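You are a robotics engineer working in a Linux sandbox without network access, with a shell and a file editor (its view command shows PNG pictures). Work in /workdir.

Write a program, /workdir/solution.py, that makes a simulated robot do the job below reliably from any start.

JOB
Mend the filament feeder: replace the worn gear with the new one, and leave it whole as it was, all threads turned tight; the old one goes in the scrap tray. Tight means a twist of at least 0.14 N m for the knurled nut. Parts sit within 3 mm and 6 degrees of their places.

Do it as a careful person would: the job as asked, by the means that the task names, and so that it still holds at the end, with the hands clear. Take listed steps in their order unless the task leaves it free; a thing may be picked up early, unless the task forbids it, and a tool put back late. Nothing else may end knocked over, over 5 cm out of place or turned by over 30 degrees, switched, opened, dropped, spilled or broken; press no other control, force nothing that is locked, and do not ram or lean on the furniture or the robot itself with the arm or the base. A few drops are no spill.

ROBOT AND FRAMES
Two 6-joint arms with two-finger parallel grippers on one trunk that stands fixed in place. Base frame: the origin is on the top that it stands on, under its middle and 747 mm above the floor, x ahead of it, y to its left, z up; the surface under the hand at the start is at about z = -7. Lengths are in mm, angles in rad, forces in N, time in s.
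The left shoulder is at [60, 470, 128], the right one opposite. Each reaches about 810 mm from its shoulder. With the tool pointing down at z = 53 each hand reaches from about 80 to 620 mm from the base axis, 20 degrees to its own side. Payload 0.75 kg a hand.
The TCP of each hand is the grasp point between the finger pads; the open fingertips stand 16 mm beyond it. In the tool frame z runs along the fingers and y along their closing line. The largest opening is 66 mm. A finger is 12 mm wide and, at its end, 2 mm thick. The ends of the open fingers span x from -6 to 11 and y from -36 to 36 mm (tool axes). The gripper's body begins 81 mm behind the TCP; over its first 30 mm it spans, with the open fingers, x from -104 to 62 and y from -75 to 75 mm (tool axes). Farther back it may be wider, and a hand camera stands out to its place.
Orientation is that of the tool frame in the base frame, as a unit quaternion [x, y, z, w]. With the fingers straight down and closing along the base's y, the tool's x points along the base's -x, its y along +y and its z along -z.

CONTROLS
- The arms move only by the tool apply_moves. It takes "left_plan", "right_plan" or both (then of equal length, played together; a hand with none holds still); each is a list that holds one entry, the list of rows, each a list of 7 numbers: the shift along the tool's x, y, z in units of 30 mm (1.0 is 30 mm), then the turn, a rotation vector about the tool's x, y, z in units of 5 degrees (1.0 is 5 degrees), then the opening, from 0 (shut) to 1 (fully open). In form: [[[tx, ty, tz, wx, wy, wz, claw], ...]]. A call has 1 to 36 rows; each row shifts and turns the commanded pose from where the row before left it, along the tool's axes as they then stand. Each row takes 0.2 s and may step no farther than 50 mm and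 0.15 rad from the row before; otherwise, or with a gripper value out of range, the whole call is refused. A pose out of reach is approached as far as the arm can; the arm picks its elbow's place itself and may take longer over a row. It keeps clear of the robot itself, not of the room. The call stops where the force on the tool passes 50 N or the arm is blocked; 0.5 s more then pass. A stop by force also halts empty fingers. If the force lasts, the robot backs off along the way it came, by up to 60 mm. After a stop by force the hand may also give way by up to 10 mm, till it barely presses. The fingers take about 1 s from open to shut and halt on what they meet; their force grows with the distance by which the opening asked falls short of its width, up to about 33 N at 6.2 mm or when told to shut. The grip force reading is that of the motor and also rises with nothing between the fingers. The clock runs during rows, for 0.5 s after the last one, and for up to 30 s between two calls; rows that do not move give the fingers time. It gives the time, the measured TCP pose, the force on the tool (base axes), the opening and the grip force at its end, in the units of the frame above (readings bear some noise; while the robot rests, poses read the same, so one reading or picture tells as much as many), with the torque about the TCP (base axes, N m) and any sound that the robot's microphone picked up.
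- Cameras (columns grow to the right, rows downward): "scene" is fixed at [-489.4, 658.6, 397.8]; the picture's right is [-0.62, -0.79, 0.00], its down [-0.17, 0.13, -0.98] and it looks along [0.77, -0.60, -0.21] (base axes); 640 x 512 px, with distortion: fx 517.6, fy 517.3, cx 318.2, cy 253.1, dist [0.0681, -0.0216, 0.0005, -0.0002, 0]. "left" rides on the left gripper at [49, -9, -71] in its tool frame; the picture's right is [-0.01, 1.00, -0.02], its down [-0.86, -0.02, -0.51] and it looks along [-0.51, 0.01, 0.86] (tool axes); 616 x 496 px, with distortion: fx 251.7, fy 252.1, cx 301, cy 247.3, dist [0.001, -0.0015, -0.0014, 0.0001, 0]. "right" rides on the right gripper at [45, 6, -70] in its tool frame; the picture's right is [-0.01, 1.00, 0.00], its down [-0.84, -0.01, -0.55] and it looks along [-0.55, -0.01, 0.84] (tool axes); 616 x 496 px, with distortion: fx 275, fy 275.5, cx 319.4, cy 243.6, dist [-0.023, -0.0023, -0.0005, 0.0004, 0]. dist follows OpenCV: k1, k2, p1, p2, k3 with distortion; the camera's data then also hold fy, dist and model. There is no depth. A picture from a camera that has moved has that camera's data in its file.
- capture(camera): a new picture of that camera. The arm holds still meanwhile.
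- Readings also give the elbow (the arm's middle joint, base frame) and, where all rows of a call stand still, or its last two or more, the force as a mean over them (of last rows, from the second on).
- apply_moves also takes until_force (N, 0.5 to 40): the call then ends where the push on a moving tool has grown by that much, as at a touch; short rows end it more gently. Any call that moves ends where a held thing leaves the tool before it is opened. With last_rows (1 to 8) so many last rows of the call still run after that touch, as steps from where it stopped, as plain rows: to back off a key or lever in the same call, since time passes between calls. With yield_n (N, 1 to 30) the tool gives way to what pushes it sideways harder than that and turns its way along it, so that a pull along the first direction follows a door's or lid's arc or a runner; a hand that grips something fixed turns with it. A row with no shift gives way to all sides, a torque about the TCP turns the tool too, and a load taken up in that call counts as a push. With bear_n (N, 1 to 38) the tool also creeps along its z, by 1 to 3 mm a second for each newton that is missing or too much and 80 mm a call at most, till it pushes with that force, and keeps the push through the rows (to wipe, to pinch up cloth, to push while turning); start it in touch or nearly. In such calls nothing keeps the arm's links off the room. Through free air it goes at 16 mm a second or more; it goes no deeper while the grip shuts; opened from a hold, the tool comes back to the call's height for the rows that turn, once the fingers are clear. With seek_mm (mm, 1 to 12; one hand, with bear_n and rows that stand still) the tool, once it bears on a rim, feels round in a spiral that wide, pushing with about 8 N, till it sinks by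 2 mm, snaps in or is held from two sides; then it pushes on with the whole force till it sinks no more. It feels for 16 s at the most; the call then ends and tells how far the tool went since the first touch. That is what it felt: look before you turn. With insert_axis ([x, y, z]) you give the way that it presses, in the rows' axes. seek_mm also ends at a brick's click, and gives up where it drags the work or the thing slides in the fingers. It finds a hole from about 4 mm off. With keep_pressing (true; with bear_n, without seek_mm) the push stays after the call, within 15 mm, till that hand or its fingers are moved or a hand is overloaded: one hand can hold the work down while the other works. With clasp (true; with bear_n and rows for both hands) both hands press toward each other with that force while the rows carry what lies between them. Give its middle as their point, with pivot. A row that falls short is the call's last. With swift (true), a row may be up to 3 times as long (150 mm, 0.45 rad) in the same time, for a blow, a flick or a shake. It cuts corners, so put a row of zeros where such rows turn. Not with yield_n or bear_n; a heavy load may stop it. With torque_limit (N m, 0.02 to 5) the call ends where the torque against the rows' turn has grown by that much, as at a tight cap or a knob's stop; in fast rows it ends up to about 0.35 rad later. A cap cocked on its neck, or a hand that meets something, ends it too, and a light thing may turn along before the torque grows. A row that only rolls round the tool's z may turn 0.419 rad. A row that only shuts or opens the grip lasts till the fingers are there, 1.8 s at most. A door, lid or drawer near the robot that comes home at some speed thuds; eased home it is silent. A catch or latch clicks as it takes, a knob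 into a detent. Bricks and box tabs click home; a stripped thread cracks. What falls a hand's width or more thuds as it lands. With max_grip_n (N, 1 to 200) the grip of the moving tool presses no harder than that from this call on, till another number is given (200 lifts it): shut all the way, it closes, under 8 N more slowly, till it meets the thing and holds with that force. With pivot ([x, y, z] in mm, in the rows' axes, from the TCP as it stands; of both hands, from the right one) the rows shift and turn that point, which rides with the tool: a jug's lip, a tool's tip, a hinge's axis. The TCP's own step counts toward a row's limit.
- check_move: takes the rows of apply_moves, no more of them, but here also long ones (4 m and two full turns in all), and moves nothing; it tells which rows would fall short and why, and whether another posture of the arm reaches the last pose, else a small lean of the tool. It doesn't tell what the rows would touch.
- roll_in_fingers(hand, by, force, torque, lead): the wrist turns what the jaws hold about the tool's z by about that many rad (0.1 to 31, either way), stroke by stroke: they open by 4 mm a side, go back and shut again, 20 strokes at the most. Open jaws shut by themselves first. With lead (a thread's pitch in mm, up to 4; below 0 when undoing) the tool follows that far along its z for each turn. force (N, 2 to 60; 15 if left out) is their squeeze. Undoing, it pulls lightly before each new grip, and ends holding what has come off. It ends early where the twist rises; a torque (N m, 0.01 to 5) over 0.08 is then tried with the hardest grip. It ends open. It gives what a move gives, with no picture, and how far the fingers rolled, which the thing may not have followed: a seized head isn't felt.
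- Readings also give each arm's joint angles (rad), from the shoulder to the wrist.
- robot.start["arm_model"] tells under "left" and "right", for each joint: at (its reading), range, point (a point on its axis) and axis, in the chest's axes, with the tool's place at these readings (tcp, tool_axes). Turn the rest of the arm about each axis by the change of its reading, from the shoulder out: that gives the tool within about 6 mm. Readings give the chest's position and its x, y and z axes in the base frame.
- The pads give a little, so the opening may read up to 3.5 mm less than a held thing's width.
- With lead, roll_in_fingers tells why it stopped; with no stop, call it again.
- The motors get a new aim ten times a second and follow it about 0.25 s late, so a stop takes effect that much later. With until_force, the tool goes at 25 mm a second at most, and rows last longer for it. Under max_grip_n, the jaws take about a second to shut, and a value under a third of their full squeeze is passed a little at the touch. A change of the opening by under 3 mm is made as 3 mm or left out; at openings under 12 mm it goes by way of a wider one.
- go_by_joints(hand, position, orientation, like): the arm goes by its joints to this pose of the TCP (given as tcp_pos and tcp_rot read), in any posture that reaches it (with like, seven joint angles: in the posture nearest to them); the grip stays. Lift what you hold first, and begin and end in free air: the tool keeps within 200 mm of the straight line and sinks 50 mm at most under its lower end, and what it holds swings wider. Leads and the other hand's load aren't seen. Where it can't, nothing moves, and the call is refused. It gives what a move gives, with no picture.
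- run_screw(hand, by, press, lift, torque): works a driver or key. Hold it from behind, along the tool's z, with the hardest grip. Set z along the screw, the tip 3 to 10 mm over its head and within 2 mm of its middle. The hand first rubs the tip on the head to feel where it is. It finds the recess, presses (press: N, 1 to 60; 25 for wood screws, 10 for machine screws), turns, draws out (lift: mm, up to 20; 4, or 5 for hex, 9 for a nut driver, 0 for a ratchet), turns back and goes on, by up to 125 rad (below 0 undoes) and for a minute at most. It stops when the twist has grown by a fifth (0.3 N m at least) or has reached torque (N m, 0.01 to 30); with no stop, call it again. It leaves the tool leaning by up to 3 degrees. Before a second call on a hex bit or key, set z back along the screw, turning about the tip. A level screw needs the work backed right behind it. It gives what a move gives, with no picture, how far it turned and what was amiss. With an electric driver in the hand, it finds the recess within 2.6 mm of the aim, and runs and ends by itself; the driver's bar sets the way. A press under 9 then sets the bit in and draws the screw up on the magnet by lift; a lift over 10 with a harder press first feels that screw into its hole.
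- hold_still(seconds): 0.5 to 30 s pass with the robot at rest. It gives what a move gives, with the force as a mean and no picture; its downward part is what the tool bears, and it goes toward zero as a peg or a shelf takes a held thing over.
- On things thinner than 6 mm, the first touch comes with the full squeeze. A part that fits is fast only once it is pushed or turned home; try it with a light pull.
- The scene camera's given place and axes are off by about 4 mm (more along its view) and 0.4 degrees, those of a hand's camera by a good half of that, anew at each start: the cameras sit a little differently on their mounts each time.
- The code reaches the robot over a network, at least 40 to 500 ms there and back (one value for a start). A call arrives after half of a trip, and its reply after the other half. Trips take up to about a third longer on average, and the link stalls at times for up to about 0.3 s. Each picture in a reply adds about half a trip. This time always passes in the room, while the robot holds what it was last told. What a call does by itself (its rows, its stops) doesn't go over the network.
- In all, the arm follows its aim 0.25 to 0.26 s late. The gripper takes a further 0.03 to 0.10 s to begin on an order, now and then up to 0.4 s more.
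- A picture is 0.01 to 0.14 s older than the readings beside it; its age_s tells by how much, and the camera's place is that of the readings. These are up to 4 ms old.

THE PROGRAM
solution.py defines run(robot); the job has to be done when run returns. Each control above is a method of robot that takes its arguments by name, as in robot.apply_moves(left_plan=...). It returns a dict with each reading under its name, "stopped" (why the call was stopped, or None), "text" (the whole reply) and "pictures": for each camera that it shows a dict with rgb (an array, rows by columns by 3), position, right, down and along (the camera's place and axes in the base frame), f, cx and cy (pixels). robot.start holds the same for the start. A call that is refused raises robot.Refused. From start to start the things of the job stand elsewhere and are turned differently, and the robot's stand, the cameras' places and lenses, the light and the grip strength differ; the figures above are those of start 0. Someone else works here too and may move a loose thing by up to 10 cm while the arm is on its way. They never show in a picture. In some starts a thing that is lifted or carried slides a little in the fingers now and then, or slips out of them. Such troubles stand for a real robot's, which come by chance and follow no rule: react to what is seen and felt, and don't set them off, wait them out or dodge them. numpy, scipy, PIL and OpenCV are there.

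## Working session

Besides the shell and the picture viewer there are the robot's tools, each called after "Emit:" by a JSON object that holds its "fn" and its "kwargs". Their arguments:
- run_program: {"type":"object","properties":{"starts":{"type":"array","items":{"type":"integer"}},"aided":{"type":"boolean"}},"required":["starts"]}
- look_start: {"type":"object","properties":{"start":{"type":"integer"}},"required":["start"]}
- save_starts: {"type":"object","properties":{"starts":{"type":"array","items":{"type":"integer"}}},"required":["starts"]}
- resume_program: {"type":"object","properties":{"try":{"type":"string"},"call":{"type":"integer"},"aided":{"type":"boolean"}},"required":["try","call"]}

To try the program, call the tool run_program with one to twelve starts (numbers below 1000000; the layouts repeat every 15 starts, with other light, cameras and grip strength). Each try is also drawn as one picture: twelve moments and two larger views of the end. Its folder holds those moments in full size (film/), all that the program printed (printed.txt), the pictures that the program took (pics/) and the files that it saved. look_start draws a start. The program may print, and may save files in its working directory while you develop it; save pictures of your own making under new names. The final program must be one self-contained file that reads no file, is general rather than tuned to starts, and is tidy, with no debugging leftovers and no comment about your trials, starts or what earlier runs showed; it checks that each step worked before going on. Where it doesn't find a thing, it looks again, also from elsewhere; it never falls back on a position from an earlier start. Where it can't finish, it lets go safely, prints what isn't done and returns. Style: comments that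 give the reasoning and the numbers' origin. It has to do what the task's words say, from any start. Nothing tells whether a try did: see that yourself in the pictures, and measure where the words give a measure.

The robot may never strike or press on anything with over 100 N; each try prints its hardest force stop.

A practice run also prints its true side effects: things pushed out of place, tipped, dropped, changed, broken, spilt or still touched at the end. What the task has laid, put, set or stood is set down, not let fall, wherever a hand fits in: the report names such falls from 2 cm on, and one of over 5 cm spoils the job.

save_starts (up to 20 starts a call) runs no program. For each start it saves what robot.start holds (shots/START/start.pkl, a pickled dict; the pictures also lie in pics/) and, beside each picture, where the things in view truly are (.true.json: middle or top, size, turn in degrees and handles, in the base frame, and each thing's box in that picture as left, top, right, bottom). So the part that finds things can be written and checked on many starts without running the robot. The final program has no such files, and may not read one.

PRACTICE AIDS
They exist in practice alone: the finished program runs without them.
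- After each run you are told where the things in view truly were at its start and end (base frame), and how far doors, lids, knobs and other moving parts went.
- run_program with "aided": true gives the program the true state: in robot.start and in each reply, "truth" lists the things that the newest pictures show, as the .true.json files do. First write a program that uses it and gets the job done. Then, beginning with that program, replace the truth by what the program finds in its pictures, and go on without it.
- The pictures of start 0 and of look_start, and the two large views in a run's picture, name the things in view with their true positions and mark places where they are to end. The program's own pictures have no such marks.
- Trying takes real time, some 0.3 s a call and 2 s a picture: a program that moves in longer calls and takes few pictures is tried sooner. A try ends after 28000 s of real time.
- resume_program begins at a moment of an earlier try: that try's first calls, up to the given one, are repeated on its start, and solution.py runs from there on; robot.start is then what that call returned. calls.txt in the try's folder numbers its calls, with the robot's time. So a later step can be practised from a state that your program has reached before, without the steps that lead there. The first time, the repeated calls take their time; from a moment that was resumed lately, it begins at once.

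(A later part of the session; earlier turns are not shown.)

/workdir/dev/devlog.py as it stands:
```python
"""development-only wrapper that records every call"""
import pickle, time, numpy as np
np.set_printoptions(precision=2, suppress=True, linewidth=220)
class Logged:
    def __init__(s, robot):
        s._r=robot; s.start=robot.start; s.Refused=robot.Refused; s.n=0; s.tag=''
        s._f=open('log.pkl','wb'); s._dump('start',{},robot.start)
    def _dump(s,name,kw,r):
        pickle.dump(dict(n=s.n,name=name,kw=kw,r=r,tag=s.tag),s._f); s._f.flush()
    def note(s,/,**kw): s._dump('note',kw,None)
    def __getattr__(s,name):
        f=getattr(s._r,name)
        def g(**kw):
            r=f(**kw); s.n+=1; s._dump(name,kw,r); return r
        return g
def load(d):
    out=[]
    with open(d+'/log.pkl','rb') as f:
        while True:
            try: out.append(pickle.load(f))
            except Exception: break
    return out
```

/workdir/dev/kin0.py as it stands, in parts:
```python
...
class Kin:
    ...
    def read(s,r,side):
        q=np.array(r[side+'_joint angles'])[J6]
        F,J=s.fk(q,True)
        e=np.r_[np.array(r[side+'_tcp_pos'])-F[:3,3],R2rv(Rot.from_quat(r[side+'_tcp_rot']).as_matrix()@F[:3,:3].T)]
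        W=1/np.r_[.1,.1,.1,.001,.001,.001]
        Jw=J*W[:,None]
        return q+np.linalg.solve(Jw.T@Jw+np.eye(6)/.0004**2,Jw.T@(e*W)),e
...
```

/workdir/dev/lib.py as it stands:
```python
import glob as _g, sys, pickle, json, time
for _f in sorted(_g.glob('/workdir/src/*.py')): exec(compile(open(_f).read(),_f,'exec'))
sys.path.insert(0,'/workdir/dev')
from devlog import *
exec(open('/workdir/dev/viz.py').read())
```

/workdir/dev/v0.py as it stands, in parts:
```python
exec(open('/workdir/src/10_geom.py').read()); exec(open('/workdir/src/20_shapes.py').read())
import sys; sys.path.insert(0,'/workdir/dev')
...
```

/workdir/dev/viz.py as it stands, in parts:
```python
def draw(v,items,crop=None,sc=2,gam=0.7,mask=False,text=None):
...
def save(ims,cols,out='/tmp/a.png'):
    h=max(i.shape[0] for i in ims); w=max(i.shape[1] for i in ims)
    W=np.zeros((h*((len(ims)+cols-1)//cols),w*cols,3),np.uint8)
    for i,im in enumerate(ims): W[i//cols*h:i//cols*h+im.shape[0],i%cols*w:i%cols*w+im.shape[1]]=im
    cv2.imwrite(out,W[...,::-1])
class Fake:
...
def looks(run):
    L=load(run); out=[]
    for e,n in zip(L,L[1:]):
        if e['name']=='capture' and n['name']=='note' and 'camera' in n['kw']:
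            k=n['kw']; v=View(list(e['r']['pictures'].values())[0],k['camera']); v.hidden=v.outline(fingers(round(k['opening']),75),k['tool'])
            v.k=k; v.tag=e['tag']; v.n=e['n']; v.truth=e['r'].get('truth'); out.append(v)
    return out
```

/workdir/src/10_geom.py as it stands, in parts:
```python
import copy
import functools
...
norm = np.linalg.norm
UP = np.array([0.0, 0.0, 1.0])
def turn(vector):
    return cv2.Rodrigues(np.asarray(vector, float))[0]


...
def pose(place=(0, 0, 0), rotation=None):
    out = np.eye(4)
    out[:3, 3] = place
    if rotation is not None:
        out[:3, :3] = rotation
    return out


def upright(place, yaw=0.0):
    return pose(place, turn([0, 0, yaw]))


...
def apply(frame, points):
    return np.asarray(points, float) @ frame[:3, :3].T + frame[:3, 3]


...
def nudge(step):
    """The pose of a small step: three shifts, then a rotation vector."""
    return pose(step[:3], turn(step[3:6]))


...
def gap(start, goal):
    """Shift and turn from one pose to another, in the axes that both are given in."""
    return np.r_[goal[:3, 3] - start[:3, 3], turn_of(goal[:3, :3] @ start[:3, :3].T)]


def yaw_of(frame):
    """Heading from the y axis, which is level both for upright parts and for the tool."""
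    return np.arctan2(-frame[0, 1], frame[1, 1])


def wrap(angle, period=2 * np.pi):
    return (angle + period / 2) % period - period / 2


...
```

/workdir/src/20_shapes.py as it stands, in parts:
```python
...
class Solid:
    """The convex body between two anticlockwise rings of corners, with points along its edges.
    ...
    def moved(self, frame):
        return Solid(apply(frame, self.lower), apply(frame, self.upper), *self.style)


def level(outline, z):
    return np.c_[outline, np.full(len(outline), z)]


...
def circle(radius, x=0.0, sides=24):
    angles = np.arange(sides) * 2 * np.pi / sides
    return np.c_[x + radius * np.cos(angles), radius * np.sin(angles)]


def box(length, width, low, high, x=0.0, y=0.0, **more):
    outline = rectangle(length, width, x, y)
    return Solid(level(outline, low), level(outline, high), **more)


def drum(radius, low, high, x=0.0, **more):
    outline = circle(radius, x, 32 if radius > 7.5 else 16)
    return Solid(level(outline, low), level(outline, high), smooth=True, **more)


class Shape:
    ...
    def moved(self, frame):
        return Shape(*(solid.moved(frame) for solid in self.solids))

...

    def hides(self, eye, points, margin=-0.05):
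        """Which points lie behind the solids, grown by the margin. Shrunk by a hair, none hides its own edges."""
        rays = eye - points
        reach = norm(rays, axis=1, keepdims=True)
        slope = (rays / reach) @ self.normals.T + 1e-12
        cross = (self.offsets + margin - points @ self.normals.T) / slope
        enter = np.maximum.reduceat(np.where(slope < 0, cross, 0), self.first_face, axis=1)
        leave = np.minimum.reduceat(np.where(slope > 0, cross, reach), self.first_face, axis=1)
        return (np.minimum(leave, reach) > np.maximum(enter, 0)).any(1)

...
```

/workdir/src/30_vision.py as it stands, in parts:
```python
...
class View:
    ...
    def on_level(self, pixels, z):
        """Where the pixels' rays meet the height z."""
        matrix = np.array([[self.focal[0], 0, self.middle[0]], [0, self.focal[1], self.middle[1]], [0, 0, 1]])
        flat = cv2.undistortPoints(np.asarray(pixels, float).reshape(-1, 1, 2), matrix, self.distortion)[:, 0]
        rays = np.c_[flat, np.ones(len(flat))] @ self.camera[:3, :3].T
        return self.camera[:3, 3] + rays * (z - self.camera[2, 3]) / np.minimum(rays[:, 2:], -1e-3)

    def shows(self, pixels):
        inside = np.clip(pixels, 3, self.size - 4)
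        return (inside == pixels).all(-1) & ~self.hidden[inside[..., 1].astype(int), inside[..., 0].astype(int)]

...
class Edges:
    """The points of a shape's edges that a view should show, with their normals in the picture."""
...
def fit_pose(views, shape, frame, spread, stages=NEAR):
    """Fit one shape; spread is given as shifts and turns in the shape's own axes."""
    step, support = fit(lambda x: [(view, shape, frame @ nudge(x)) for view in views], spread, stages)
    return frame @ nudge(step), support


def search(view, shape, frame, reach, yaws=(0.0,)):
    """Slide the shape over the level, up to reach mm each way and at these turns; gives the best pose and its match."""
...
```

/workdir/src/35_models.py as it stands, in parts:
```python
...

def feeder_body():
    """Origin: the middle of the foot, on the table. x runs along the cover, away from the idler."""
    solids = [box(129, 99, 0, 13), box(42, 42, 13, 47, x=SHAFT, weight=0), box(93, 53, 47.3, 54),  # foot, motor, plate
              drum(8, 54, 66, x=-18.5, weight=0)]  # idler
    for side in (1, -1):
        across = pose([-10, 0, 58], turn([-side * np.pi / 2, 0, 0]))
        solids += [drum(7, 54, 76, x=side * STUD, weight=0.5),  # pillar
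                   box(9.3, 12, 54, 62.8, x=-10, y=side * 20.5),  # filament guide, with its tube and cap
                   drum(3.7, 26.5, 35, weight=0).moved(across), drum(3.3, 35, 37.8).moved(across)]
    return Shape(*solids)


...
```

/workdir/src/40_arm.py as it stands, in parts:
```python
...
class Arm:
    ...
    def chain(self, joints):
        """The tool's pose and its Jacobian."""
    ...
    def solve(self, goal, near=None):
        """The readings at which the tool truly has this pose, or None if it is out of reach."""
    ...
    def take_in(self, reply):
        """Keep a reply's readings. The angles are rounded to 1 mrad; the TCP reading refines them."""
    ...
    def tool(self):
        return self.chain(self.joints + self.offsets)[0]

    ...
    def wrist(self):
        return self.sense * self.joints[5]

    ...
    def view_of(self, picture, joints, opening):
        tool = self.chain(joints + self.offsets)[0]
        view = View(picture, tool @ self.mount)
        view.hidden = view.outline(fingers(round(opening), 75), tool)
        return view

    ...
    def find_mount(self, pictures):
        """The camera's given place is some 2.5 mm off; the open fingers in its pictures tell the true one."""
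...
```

View /tmp/b.png

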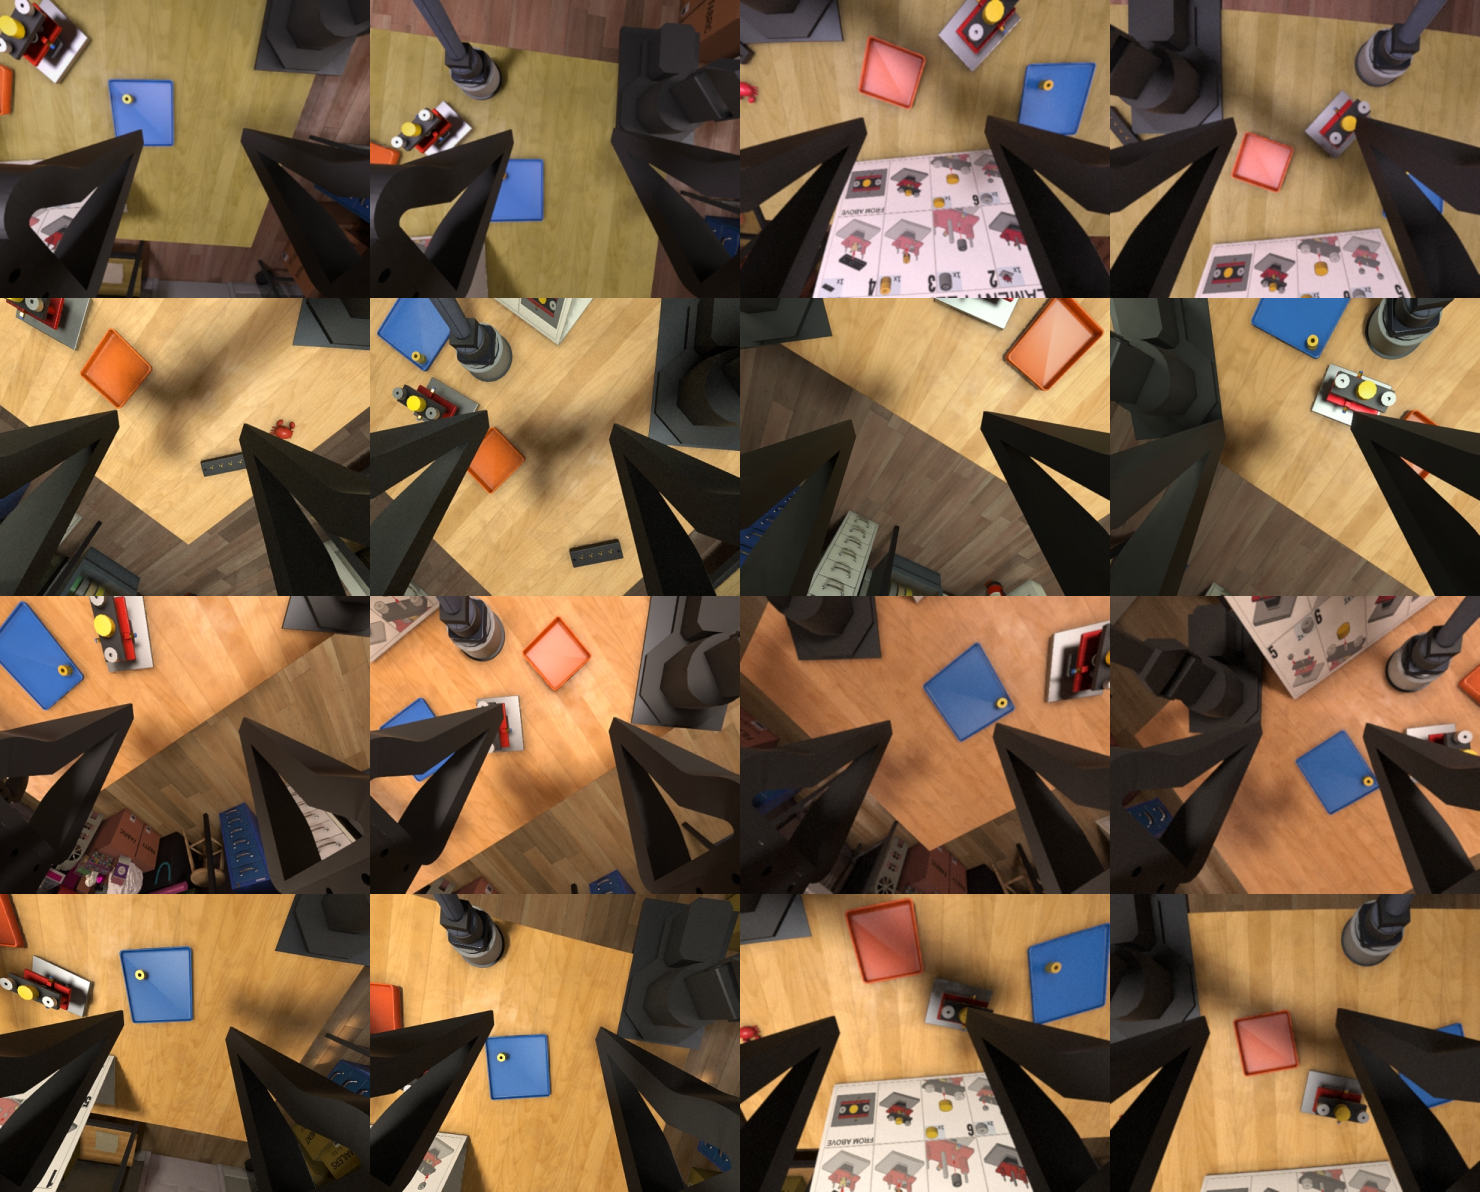

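```bash
cd /workdir && cat > dev/kp.py <<'E'
exec(open('/workdir/dev/lib.py').read())
for run in sys.argv[1:]:
    L=load(run); st=load('runs/013_start0')[0]['r'] if 'arm_model' not in L[0]['r'] else L[0]['r']
    side=[k for e in L if e['name']=='apply_moves' for k in e['kw'] if 'plan' in k][-1][:-5]
    a=Arm(Fake(st),side); a.take_in(L[0]['r']); aim=a.joints.copy(); D=[]; prev=None
    for e in L[1:]:
        r=e['r']
        if not r or side+'_tcp_pos' not in r: continue
        a.take_in(r); J=a.chain(a.joints)[1]; tau=J.T@np.r_[a.force/1000,r[side+'_wrist_torque']]
        if e['name']=='apply_moves' and not r['stopped'] and side+'_plan' in e['kw'] and 'bear_n' not in e['kw']:
            for row in e['kw'][side+'_plan'][0]:
                f=a.chain(aim)[0]@nudge(np.array(row[:6])*([30]*3+[np.radians(5)]*3)); n=a.solve(f,aim); aim=n if n is not None else aim
            cur=np.r_[aim-a.joints,tau]
            if prev is not None and np.abs(a.joints-pq)[:5].max()<.08 and np.abs(cur[:6]).max()<.15: D.append(cur-prev)
            prev=cur; pq=a.joints
        else: aim=a.joints.copy(); prev=None
    D=np.array(D); print(run,len(D),'kp',np.array([-(D[:,j]*D[:,6+j]).sum()/(D[:,j]**2).sum() for j in range(6)]),'corr',np.array([np.corrcoef(D[:,j],D[:,6+j])[0,1] for j in range(6)]),'sd tau',D[:,6:].std(0))
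E
python dev/kp.py runs/013_start14 runs/013_start0 runs/017_start0 runs/012_start3 runs/012_start10; cat runs/014_start14/out.txt | cut -c1-170 | head -20; grep -A8 -m1 "knob" runs/013_start14/out.txt | cut -c1-170
```

```text
runs/013_start14 300 kp [ 22.01  29.06 175.1   14.    17.05  -0.23] corr [-0.13 -0.29 -0.63 -0.32 -0.08  0.03] sd tau [0.34 0.87 1.7  0.16 0.99 0.04]
runs/013_start0 171 kp [ 21.33 114.84 147.37   9.81  39.71   1.01] corr [-0.13 -0.77 -0.62 -0.23 -0.36 -0.15] sd tau [0.3  1.08 1.15 0.15 0.49 0.03]
runs/017_start0 212 kp [ 30.1   66.19 161.23   6.33  21.73   0.35] corr [-0.27 -0.74 -0.72 -0.15 -0.11 -0.03] sd tau [0.31 1.11 1.49 0.15 0.82 0.04]
runs/012_start3 94 kp [  1.27  49.61 202.81  37.06 -42.36   7.88] corr [-0.01 -0.12 -0.4  -0.15  0.17 -0.91] sd tau [0.36 1.22 1.25 0.21 0.5  0.1 ]
runs/012_start10 94 kp [ 34.27  36.44 131.73  12.17   9.     7.42] corr [-0.23 -0.11 -0.26 -0.08 -0.05 -0.87] sd tau [0.26 0.84 1.08 0.21 0.35 0.09]
cal 0.57 0.65 cal 0.72 0.68 cal 0.57 0.61 cal 0.61 0.67 cal 0.51 0.62 offsets [ 0.06  0.41 -0.6  -0.31 -1.21 -1.43] dF [ 4.59 -0.54 -0.19] s 0.9327415595918168 0.93043478
refit a 0.66 [ 0.3 -0.3  0.4  0.   0.  -0.2]
start aim -1.0 [0.  0.1 0.1 0.1] [5. 4. 4. 5.] [-0.1 -0.3  0.4] 
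2 aim 1.0 [0.1 0.1 0.1 0.1] [4. 4. 5. 4.] [-0.1 -0.3  0.4] 
2 aim 3.0 [-0.2  6.3  6.3  6.3] [5. 6. 6. 7.] [ 4.1 -2.1  2.9] 
2 aim 5.0 [6.3 6.3 6.3 6.3] [3. 4. 3. 3.] [ 4.1 -2.1  2.9] [-0.2 -0.   0. ]
2 aim 7.0 [6.3 6.3 6.3 6.3] [3. 4. 4. 3.] [ 4.1 -2.1  2.9] 
2 aim 9.0 [7.  7.1 7.1 7.1] [3. 4. 3. 3.] [ 3.5 -1.6 12.2] 
2 aim 11.0 [7.1 7.1 7.1 7.1] [3. 4. 3. 4.] [ 3.5 -1.6 12.2] [-0.2 -0.   0.1]
-4 aim 7.0 [ 8.9 10.6 10.6 10.6] [8. 6. 6. 6.] [ 5.3 -4.  11.8] 
-2 aim 5.0 [7.1 7.1 7.1 7.1] [-0.  0.  0.  0.] [ 5.1 -3.7 11.9] 
-2 aim 3.0 [5.3 5.3 5.3 5.3] [1. 2. 1. 1.] [ 5.1 -3.6 11.8] [-0.1 -0.2  0. ]
-2 aim 1.0 [3.9 3.9 3.9 3.9] [3. 3. 4. 2.] [ 5.3 -3.8 11.9] 
-2 aim -1.0 [4. 4. 4. 4.] [7. 5. 5. 6.] [ 5.3 -3.8  6.7] 
-2 aim -3.0 [0.2 0.2 0.2 0.2] [2. 2. 2. 2.] [ 5.3 -3.5  6.7] [-0.4  0.   0. ]
-2 aim -5.0 [0.2 0.2 0.2 0.2] [4. 2. 3. 3.] [ 5.3 -3.5  6.7] 
10 aim 5.0 [0.3 0.3 0.3 0.3] [-1.  0. -1. -0.] [ 5.2 -3.4  5.2] [-0.2  0.  -0. ]
-10 aim -5.0 [ 0.2 -3.2 -3.2 -3.2] [ 1.  0. -2. -1.] [ 5.1 -4.3 -0. ] [-0.2 -0.   0.3]
relax aim -7.1 [-9. -9. -9. -9.] [-3. -4. -4. -5.] [ 5.  -3.9  0. ] 
dither 2 aim -5.1 [-3.2 -3.2] [0. 0.] [ 5.4 -3.9  1.3] [-0.3 -0.   0.1]
{'cover': array([ 50.  , 230.  ,  -1.17]), 'nutp': array([230.  , 180.  ,  -1.17]), 'nutm': array([270.  , 130.  ,  -1.17]), 'knob': array([290.  ,  70.  ,  -1.17])}
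===== knob
refit knob hover 0.67 [ 0.74 -0.14  0.25  0.    0.   -0.34]
  settle 8 [-0.25  0.35 -1.04  0.39  0.1   0.04]
22 shut t 29.9 err [-0.44 -0.06  0.27] F [ 0.7 -8.9 -0.1] T [0.17, 0.1, -0.01] op 25.1 32.8  {}
24 up t 32.9 err [-0.21  3.11 27.49] F [  0.5  -1.8 -16.2] T [-0.15, -0.04, 0.0] op 25.1 33.3  {}
  held 0.72 [-0.29  0.01 18.48] [ 0.52 -3.05]
28 touch t 38.4 err [ 2.92 -4.79 78.01] F [0.2 0.  0.6] T [0.01, 0.03, 0.02] op 25.0 33.4 stopped in row 1 (left hand): the force on the tool changed by as much {}
   T feeder body [286.0, 66.0, 44.0] 148.0 0
```

```bash
cd /workdir && cut -c1-170 dev/t_collect.py | head -22; python - <<'E'
exec(open('/workdir/dev/lib.py').read())
P=[]
for s in range(55):
    st=pickle.load(open(f'shots/{s}/start.pkl','rb'))
    P.append([*st['left_tcp_pos'],*st['right_tcp_pos']])
P=np.array(P); print(P.min(0),P.max(0))
a=Arm(Fake(st),'left'); print(a.pivots,a.limits, norm(a.pivots[2]-a.pivots[1]),norm(a.pivots[4]-a.pivots[2]),norm(a.tool[:3,3]-a.pivots[4]))
for s in (5,7,13,1,4,8,14):
    d=json.load(open(f'shots/{s}/pics/000_scene.true.json'))['things']; print(s,P[s],[ (t['centre'],t['yaw']) for t in d if t['name']=='leaflet'])
E
```

```text
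def camera_pose(p): return pose(p['position'],Rotation.from_matrix(np.array([p['right'],p['down'],p['along']]).T).as_matrix())
import sys; sys.path.insert(0,'/workdir/dev')
from devlog import *
def run(robot):
    robot=Logged(robot); sys.stdout=open('out.txt','w',buffering=1)
    tr={t['name']:t for t in robot.start['truth']}
    f=np.array(tr['feeder cover']['centre']); fy=np.radians(tr['feeder cover']['yaw'])
    A={s:Arm(robot,s) for s in ('left','right')}
    def cap(a,tag):
        robot.tag=tag; robot.note(q=a.joints,side=a.side,opening=a.opening); robot.capture(camera=a.side)
    def mv(a,g,**k):
        ok=a.move(g,**k); print(a.side,ok,g[:3,3],gap(g,a.tool)[:3],a.sag*1000,[ (k,v) for k,v in a.reply.items() if 'hand' in k])
    for s,g in (('left',1),('right',-1)):
        a=A[s]
        mv(a,fingers_down([270,g*190,310],0,0.2)); cap(a,'survey')
        mv(a,fingers_down([170,g*190,310],0,0.5)); cap(a,'survey')
        mv(a,fingers_down([300,g*400,300],0))
    main='right' if f[1]<0 else 'left'
    for s in sorted(A,key=lambda s:s==main):
        a=A[s]; az=a.azimuth(f); g=1 if s=='left' else -1
        views=[(az+g*.3,30,130),(az+g*1.3,0,60),(az+g*2.5,10,60),(az+g*.1,30,50)] if s==main else [(az+g*.2,110,130),(az+g*.7,90,60)]
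        for yaw,back,h in views:
[ 265.9   -4.4  202.6  259.1 -480.8  203.1] [437.7 471.3 336.1 407.2  -2.5 338.1]
[[ 59.9 470.   80. ]
 [ 59.9 470.  128. ]
 [184.3 290.9 342.5]
 [294.9 131.5 391. ]
 [350.3  51.8 415.3]
 [349.1  53.5 310.6]] [[-3.05  3.05]
 [-1.82  1.22]
 [ 0.03  3.11]
 [-3.05  3.05]
 [-1.83  2.2 ]
 [-3.05  3.05]] 305.8797476133391 300.0410805206513 199.9793405867717
5 [ 396.8  470.5  301.7  259.1 -371.   307.7] []
7 [337.1 247.7 274.6 350.8 -42.1 221.6] []
13 [ 288.5   -4.4  221.2  321.9 -374.9  254.3] []
1 [356.9 357.9 285.7 287.8 -22.8 218.8] []
4 [ 292.4  373.2  333.5  395.3 -469.   203.2] []
8 [ 395.6  469.6  246.7  343.7 -424.8  252.8] []
14 [ 437.7  390.5  224.1  395.1 -470.4  203.1] []
```

```bash
cd /workdir && python - <<'E'
exec(open('/workdir/dev/lib.py').read())
V=looks('runs/016_start0'); print([(v.n,v.tag) for v in V])
W=looks('runs/017_start0'); print([(v.n,v.tag) for v in W if 'lying' in v.tag or v.tag in('done','in')])
ims=[]
for v in V:
    if v.tag in('bare','open'): ims.append(draw(v,[],(apply(v.k['F'],[0,0,70]),130,100),sc=2))
for v in W:
    if v.tag=='cover lying' : ims.append(draw(v,[],(v.k['tool'][:3,3]-[0,0,35],130,100),sc=2))
v=[v for v in W if v.tag=='cover held'][0]; ims.append(draw(v,[],(v.k['tool'][:3,3]-[0,0,35],260,200),sc=1))
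save(ims,3)
E
```

```text
[(246, 'open'), (248, 'open'), (250, 'gear hover'), (256, 'gear held'), (262, 'worn left'), (265, 'bare'), (267, 'bare'), (270, 'gear lying')]
[(261, 'gear lying'), (340, 'in'), (344, 'done'), (347, 'cover lying'), (419, 'in'), (423, 'done'), (426, 'nutp lying'), (506, 'in'), (510, 'done'), (513, 'knob lying'), (586, 'in'), (590, 'done')]
```

View /tmp/a.png

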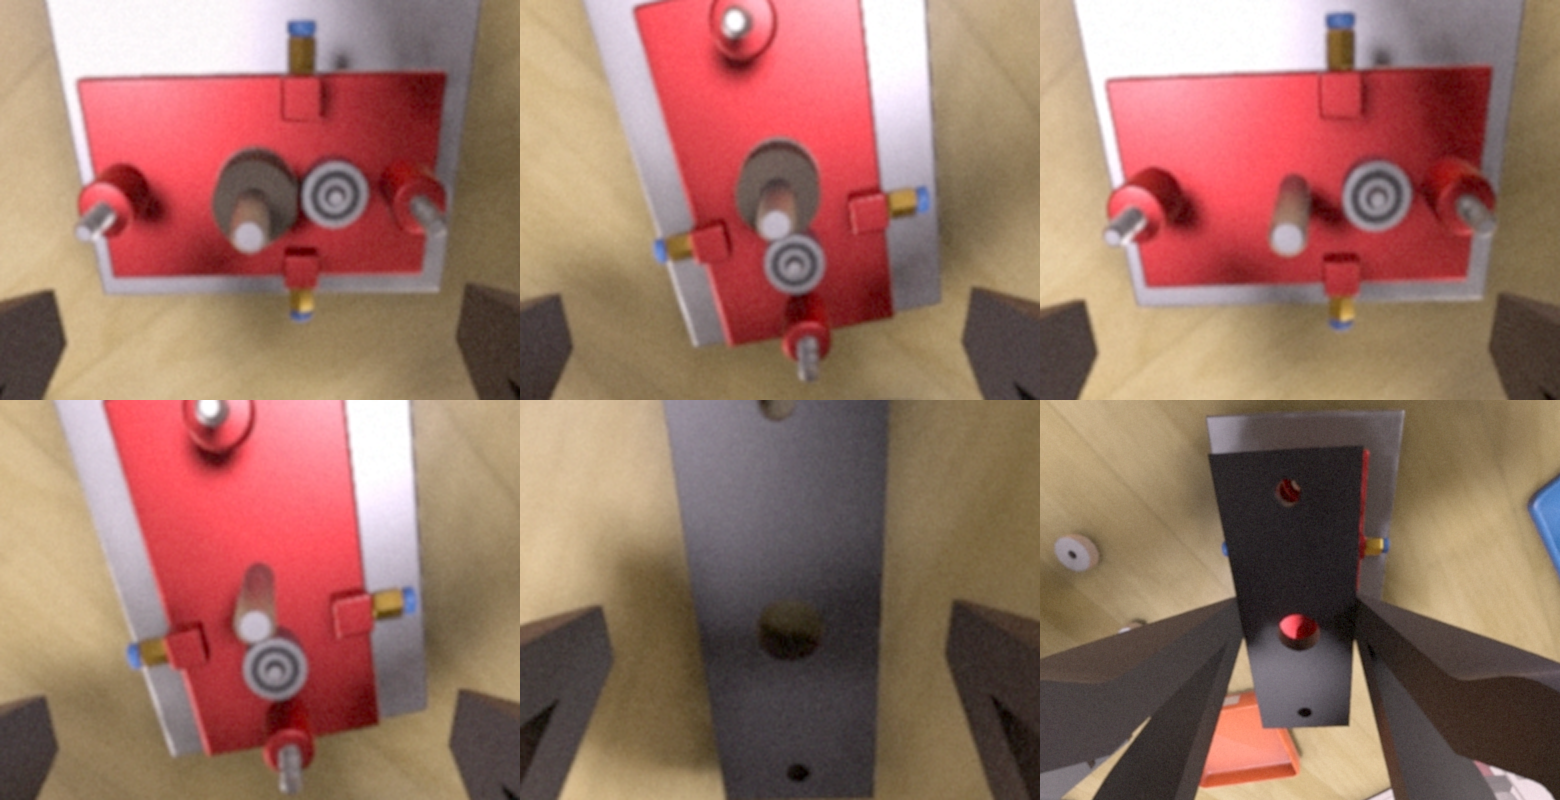

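```bash
cd /workdir && cat > dev/meas2.py <<'E'
exec(open('/workdir/dev/lib.py').read())
V=looks('runs/016_start0'); W=looks('runs/017_start0'); s=V[0].k['s']; print(s); S=np.diag([s,s,s,1]); body=feeder_body().moved(S)
def feat(name,vs,r,z0,z1,x):
    sh=Shape(drum(r*s,(z0-z1)*s,0))
    p,sup=fit(lambda p:[(v,sh,v.F@pose([x*s+p[0],p[1],z1*s+p[2]])@np.diag([1+p[3],1+p[3],1,1])) for v in vs],[1,1,1 if 'hole' not in name else .01,.15],NEAR[1:]*2)
    print(name,len(vs),'x %.2f y %.2f top %.2f r %.2f sup %.2f'%(x+p[0]/s,p[1]/s,z1+p[2]/s,r*(1+p[3]),sup))
op=[v for v in V+W[:1] if v.tag in('open','gear hover')]; bare=[v for v in V if v.tag=='bare']
for v in op+bare: v.F,sup=fit_pose([v],body,v.k['F'],[3,3,3,.005,.005,.02]); print(v.tag,round(sup,2),gap(v.k['F'],v.F)[:3])
feat('shaft',op+bare,3.8,80,97,2); feat('stud+',op+bare,2.4,78,92.7,38); feat('stud-',op+bare,2.4,78,92.7,-38); feat('idler',op+bare,8.2,66,66.8,-18.6); feat('pin',op+bare,2.5,68,69,-18.6)
feat('gear',op,10.4,54,74,2); feat('pil+',op+bare,7,54,76,38)
cv=[v for v in W if v.tag in('cover held','cover lying')]; sh=SHAPES['cover'].moved(S)
for v in cv:
    t=v.k['tool']; f=upright(t[:3,3]-[0,0,17 if 'held' in v.tag else 39],yaw_of(t)+np.pi*round((yaw_of(cv[-1].k['F'])-yaw_of(cv[-1].k['tool']))/np.pi)); f,m=search(v,sh,f,5); v.F,sup=fit_pose([v],sh,f,[3,3,1,.01,.01,.05])
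for x,r in((2,5.3),(38,3),(-38,3)): feat('hole',cv,r,7.9,8,x)
feat('hole',cv,5.3,7.9,8,-2)
g=[v for v in V+looks('runs/018_start0') if v.tag=='gear held']; ims=[]
for v in g[:2]+[w for w in W if w.tag=='nutp held'][:1]+[w for w in W if w.tag=='knob held'][:1]:
    k=v.tag[:-5].rstrip('p'); sh=SHAPES[k].moved(S); f=upright(v.k['tool'][:3,3]-[0,0,dict(gear=26.5,nut=20,knob=18)[k]]); f0=f; f,m=search(v,sh,f,5); f,sup=fit_pose([v],sh,f,[3,3,1,.01,.01,.05]); ims.append(draw(v,[(sh,f)],(f[:3,3]+[0,0,10],60,60),sc=3))
save(ims,4)
E
python dev/meas2.py
```

```text
0.980897818183632
open 0.64 [ 0.31  0.19 -0.26]
open 0.64 [0.81 0.64 0.39]
gear hover 0.57 [ 0.15  0.42 -0.28]
gear hover 0.56 [ 0.26  0.36 -0.03]
bare 0.65 [0.94 0.14 0.14]
bare 0.63 [0.58 0.49 0.68]
shaft 6 x 1.82 y 0.76 top 97.57 r 3.19 sup 0.47
stud+ 6 x 37.91 y -0.01 top 92.26 r 2.07 sup 0.63
stud- 6 x -38.16 y 0.26 top 92.17 r 2.69 sup 0.60
idler 6 x -18.58 y 0.08 top 66.94 r 8.19 sup 0.68
pin 6 x -18.65 y 0.93 top 69.80 r 2.22 sup 0.62
gear 4 x 1.73 y 0.22 top 74.57 r 10.23 sup 0.62
pil+ 6 x 38.23 y 0.18 top 76.12 r 6.65 sup 0.62
hole 8 x 2.12 y 0.03 top 8.00 r 6.94 sup 0.58
hole 8 x 38.36 y 0.05 top 8.00 r 2.66 sup 0.76
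hole 8 x -37.99 y -0.00 top 8.00 r 3.13 sup 0.55
hole 8 x -0.41 y -0.75 top 8.00 r 4.57 sup 0.38
```

View /tmp/a.png

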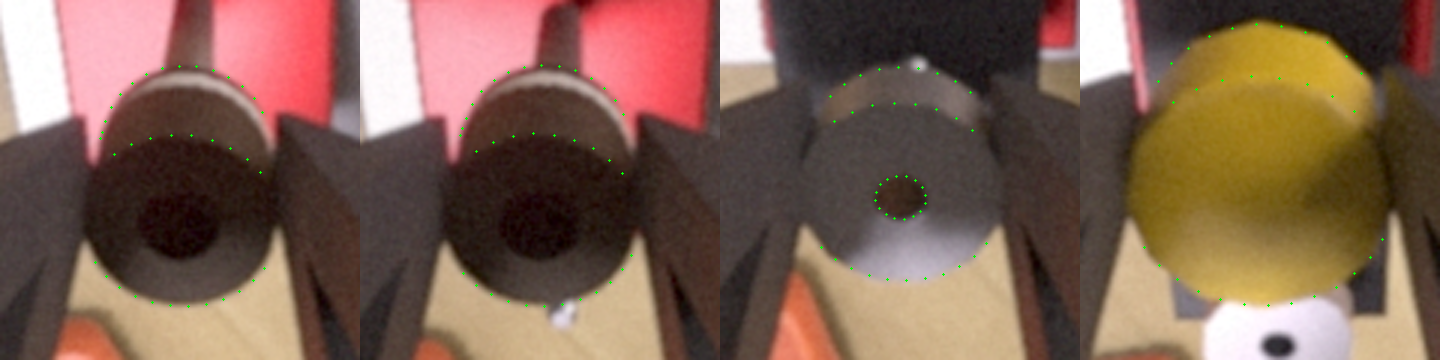

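```bash
cd /workdir && python - <<'E'
s=open('src/35_models.py').read()
i=s.index('def feeder_body')
s=s[:i]+'''# The underside and the walls of the gripper's body (sizes as given), the hand camera and the wrist.
HOUSING = np.array([[x, y, z] for x in np.linspace(-104, 62, 9) for y in np.linspace(-75, 75, 8) for z in (-81, -111)]
                   + [[x, y, -60] for x in (30, 65) for y in (-25, 0, 25)]
                   + [[*corner, z] for corner in circle(45, sides=8) for z in (-140, -170, -200, -230)])
# The robot's trunk: a round foot, and a pole that leans backwards.
TRUNK = Shape(drum(60, -15, 100), Solid(level(circle(30), 100), level(circle(30, -100), 500)))

SHAFT, STUD = 2.0, 38.0  # x of the motor's shaft and of the two studs
SHAFT_TOP, STUD_TOP = 97.3, 92.4
FOOT = (129.0, 99.0, 13.0)


def feeder_body():
    """Origin: the middle of the foot, on the table. x runs along the cover, away from the idler."""
    solids = [box(*FOOT[:2], 0, FOOT[2]), box(42, 42, 13, 47, x=SHAFT, weight=0), box(93, 53, 47.3, 54),  # motor, plate
              drum(3.7, 54, SHAFT_TOP, x=SHAFT), drum(8.2, 54, 66.9, x=-18.6), drum(2.2, 66, 69.8, x=-18.6)]  # idler
    for side in (1, -1):
        across = pose([-10, 0, 58], turn([-side * np.pi / 2, 0, 0]))
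        solids += [drum(6.8, 54, 76, x=side * STUD, weight=0.5), drum(2.3, 76, STUD_TOP, x=side * STUD),  # pillar
                   box(9.3, 12, 54, 62.8, x=-10, y=side * 20.5),  # filament guide, with its tube and cap
                   drum(3.7, 26.5, 35, weight=0).moved(across), drum(3.3, 35, 37.8).moved(across)]
    return Shape(*solids)


# A part's origin is the middle of its underside. A drum that ends flush with its top is a hole.
# seat: its height in the feeder. peg: the top of what it slides over. hold: the fingertips'
# height above its underside, which keeps them off the idler (gear) or the cover (nut, knob).
Kind = collections.namedtuple("Kind", "shape seat peg hold")
GEAR = Kind(Shape(drum(10.35, 0, 20.2), drum(4.2, 19, 20.2)), 54.0, SHAFT_TOP, 10.5)
COVER = Kind(Shape(box(94, 36, 0, 8), drum(7, 7, 8, x=SHAFT), drum(2.8, 7, 8, x=STUD), drum(2.8, 7, 8, x=-STUD)),
             76.0, STUD_TOP, 1.5)
NUT = Kind(Shape(drum(7, 0, 4, weight=0), drum(10.9, 4, 13), drum(2.7, 12, 13)), 84.0, STUD_TOP, 4.0)
KNOB = Kind(Shape(drum(13.75, 0, 14)), 87.0, SHAFT_TOP, 2.0)
'''
open('src/35_models.py','w').write(s)
s=open('src/10_geom.py').read().replace('import copy','import collections\nimport copy',1); open('src/10_geom.py','w').write(s)
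s=open('src/20_shapes.py').read().replace('''    def hides(self''','''    def clearance(self, points):
        """How far each point is outside the solids, at the least."""
        return np.maximum.reduceat(points @ self.normals.T - self.offsets, self.first_face, axis=1).min(1)

    def hides(self'''); open('src/20_shapes.py','w').write(s)
E
cat > src/50_bench.py <<'E'
# ---------------------------------------------------------------------------
# The bench: what is known of the feeder, its parts, the trays and the free table.
# ---------------------------------------------------------------------------

class Part:
    def __init__(self, name, kind, x):
        self.name, self.kind, self.x = name, kind, x
        self.pose = None  # where it lies; None while it is on the feeder

    def resize(self, size):
        self.shape = self.kind.shape.moved(np.diag([size, size, size, 1]))
        self.seat = pose(size * np.array([self.x, 0, self.kind.seat]))
        self.seated_shape = self.shape.moved(self.seat)
        self.length, self.width, self.height = np.ptp(self.shape.corners, axis=0)
        self.travel = size * (self.kind.peg - self.kind.seat)  # from its seat till it is free
        self.hold = size * self.kind.hold


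class Bench:
    def __init__(self):
        self.worn, self.new = Part("worn gear", GEAR, SHAFT), Part("new gear", GEAR, SHAFT)
        self.cover, self.knob = Part("cover", COVER, 0), Part("knob", KNOB, SHAFT)
        self.nuts = [Part("first nut", NUT, STUD), Part("second nut", NUT, -STUD)]
        self.parts = [self.worn, self.new, self.cover, *self.nuts, self.knob]
        self.new.pose = pose()
        self.feeder = None
        self.resize(0.965)  # feeders measure 93 to 100 % of the model

    def resize(self, size):
        self.size, self.body = size, feeder_body().moved(np.diag([size, size, size, 1]))
        for part in self.parts:
            part.resize(size)

    def model(self, without=None):
        return sum((p.seated_shape for p in self.parts if p.pose is None and p is not without), self.body)

    def find_feeder(self, views):
        """Try the feeder's shape, at all turns, under each yellow spot (its knob) that has red (its plate) near it."""
        best, model = 0.4, self.model()
        for view in views:
            red, green, blue = np.moveaxis(np.log(view.image + 20), 2, 0)
            yellow = cv2.GaussianBlur(np.minimum(red, green) - blue, (0, 0), 4)
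            spots = yellow - cv2.GaussianBlur(yellow, (0, 0), 14)
            plate = cv2.blur((red - green > 0.6).astype(np.float32), (81, 81))
            spots *= (spots == cv2.dilate(spots, np.ones((41, 41)))) * np.minimum(plate, 0.03) * ~view.hidden
            for index in np.argsort(-spots, axis=None)[:2]:
                knob = view.on_level(np.unravel_index(index, spots.shape)[::-1], 92)[0]
                if norm(knob[:2] - view.camera[:2, 3]) > 450:
                    continue
                frame, _ = search(view, model, upright(knob - 97 * UP), 8, np.arange(0, np.pi, 0.1))
                frame, support = fit_pose([view], model, frame, [10, 10, 15, 0.06, 0.06, 0.1], NEAR * 2)
                support *= view.shows(Edges(view, model, frame, hidden_too=True).pixels).mean() ** 0.25
                self.dbg.append((round(support,2),frame))
                if support > best:
                    best, self.feeder = support, upright(apply(frame, 90 * UP) - 90 * UP, yaw_of(frame))


E
cat > dev/ff.py <<'E'
exec(open('/workdir/dev/lib.py').read())
for s in (0,1,3,5,7,9,10,12):
    L=load(f'runs/005_start{s}'); A={k:Arm(Fake(L[0]['r']),k) for k in('left','right')}; sh={k:[] for k in A}; cl={k:[] for k in A}
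    t=[t for t in L[0]['r']['truth'] if t['name']=='feeder body'][0]
    for n,e in zip(L,L[1:]):
        if e['name']=='capture': (sh if e['tag']=='survey' else cl)[n['kw']['side']].append((list(e['r']['pictures'].values())[0],n['kw']['q'],n['kw']['opening']))
    for k,a in A.items():
        a.find_mount([p[0] for p in cl[k] if p[2]>65]); m=a.mount; a.find_mount([p[0] for p in sh[k]]+[L[0]['r']['pictures'][k]]); print(gap(m,a.mount)[:3],end=' ')
    b=Bench(); b.dbg=[]; t0=time.time(); b.find_feeder([A[k].view_of(*p) for k in A for p in sh[k]])
    print(s,round(time.time()-t0,1),[(float(u),int(norm(f[:2,3]-t['centre'][:2]))) for u,f in b.dbg],b.feeder[:3,3]-[*t['centre'][:2],t['foot_top_z'][0]],round(wrap(np.degrees(yaw_of(b.feeder))-t['yaw'],180)))
E
python dev/ff.py
```

```text
[ 0.   -0.04 -0.14] [0.02 0.01 0.03] 0 3.4 [(0.54, 16), (0.25, 64), (0.54, 11), (0.3, 68), (0.29, 388), (0.52, 8), (0.6, 13), (0.3, 383)] [  4.36 -10.61   3.8 ] -1
[ 0.04  0.07 -0.1 ] [-0.01  0.03 -0.1 ] 1 2.5 [(0.34, 11), (0.37, 13), (0.64, 16), (0.21, 210), (0.63, 22), (0.2, 61)] [-9.3  -4.63 22.66] 2
[ 0.07 -0.12  0.01] [-0.02  0.05  0.03] 3 3.3 [(0.26, 38), (0.17, 90), (0.41, 4), (0.25, 322), (0.31, 331), (0.56, 10), (0.12, 208), (0.17, 152)] [ 5.89 -5.91  3.48] 1
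[-0.02 -0.05 -0.02] [ 0.03 -0.02 -0.02] 5 3.5 [(0.39, 42), (0.3, 191), (0.34, 298), (0.65, 41), (0.24, 146), (0.2, 180), (0.67, 38), (0.16, 128)] [-14.69  26.14  23.91] 1
[ 0.04  0.03 -0.07] [-0.01  0.03 -0.14] 7 3.4 [(0.6, 0), (0.29, 32), (0.21, 200), (0.26, 196), (0.3, 25), (0.3, 30), (0.21, 125), (0.25, 176)] [ 1.91  1.64 16.54] 2
[-0.01  0.04 -0.09] [-0.   -0.    0.04] 9 3.3 [(0.48, 19), (0.27, 54), (0.26, 163), (0.29, 195), (0.55, 14), (0.38, 237), (0.53, 13), (0.36, 239)] [-10.06  -0.02  12.28] -2
[-0.02 -0.05 -0.06] [-0.    0.08  0.05] 10 3.4 [(0.55, 20), (0.2, 38), (0.56, 10), (0.16, 89), (0.17, 267), (0.27, 235), (0.3, 294), (0.6, 23)] [-19.08  -4.97  28.56] 5
[-0.01  0.01 -0.01] [0.06 0.13 0.09] 12 3.3 [(0.63, 0), (0.34, 65), (0.15, 126), (0.19, 165), (0.32, 280), (0.52, 7), (0.54, 12), (0.19, 63)] [  1.43  -2.71 -21.75] 0
```

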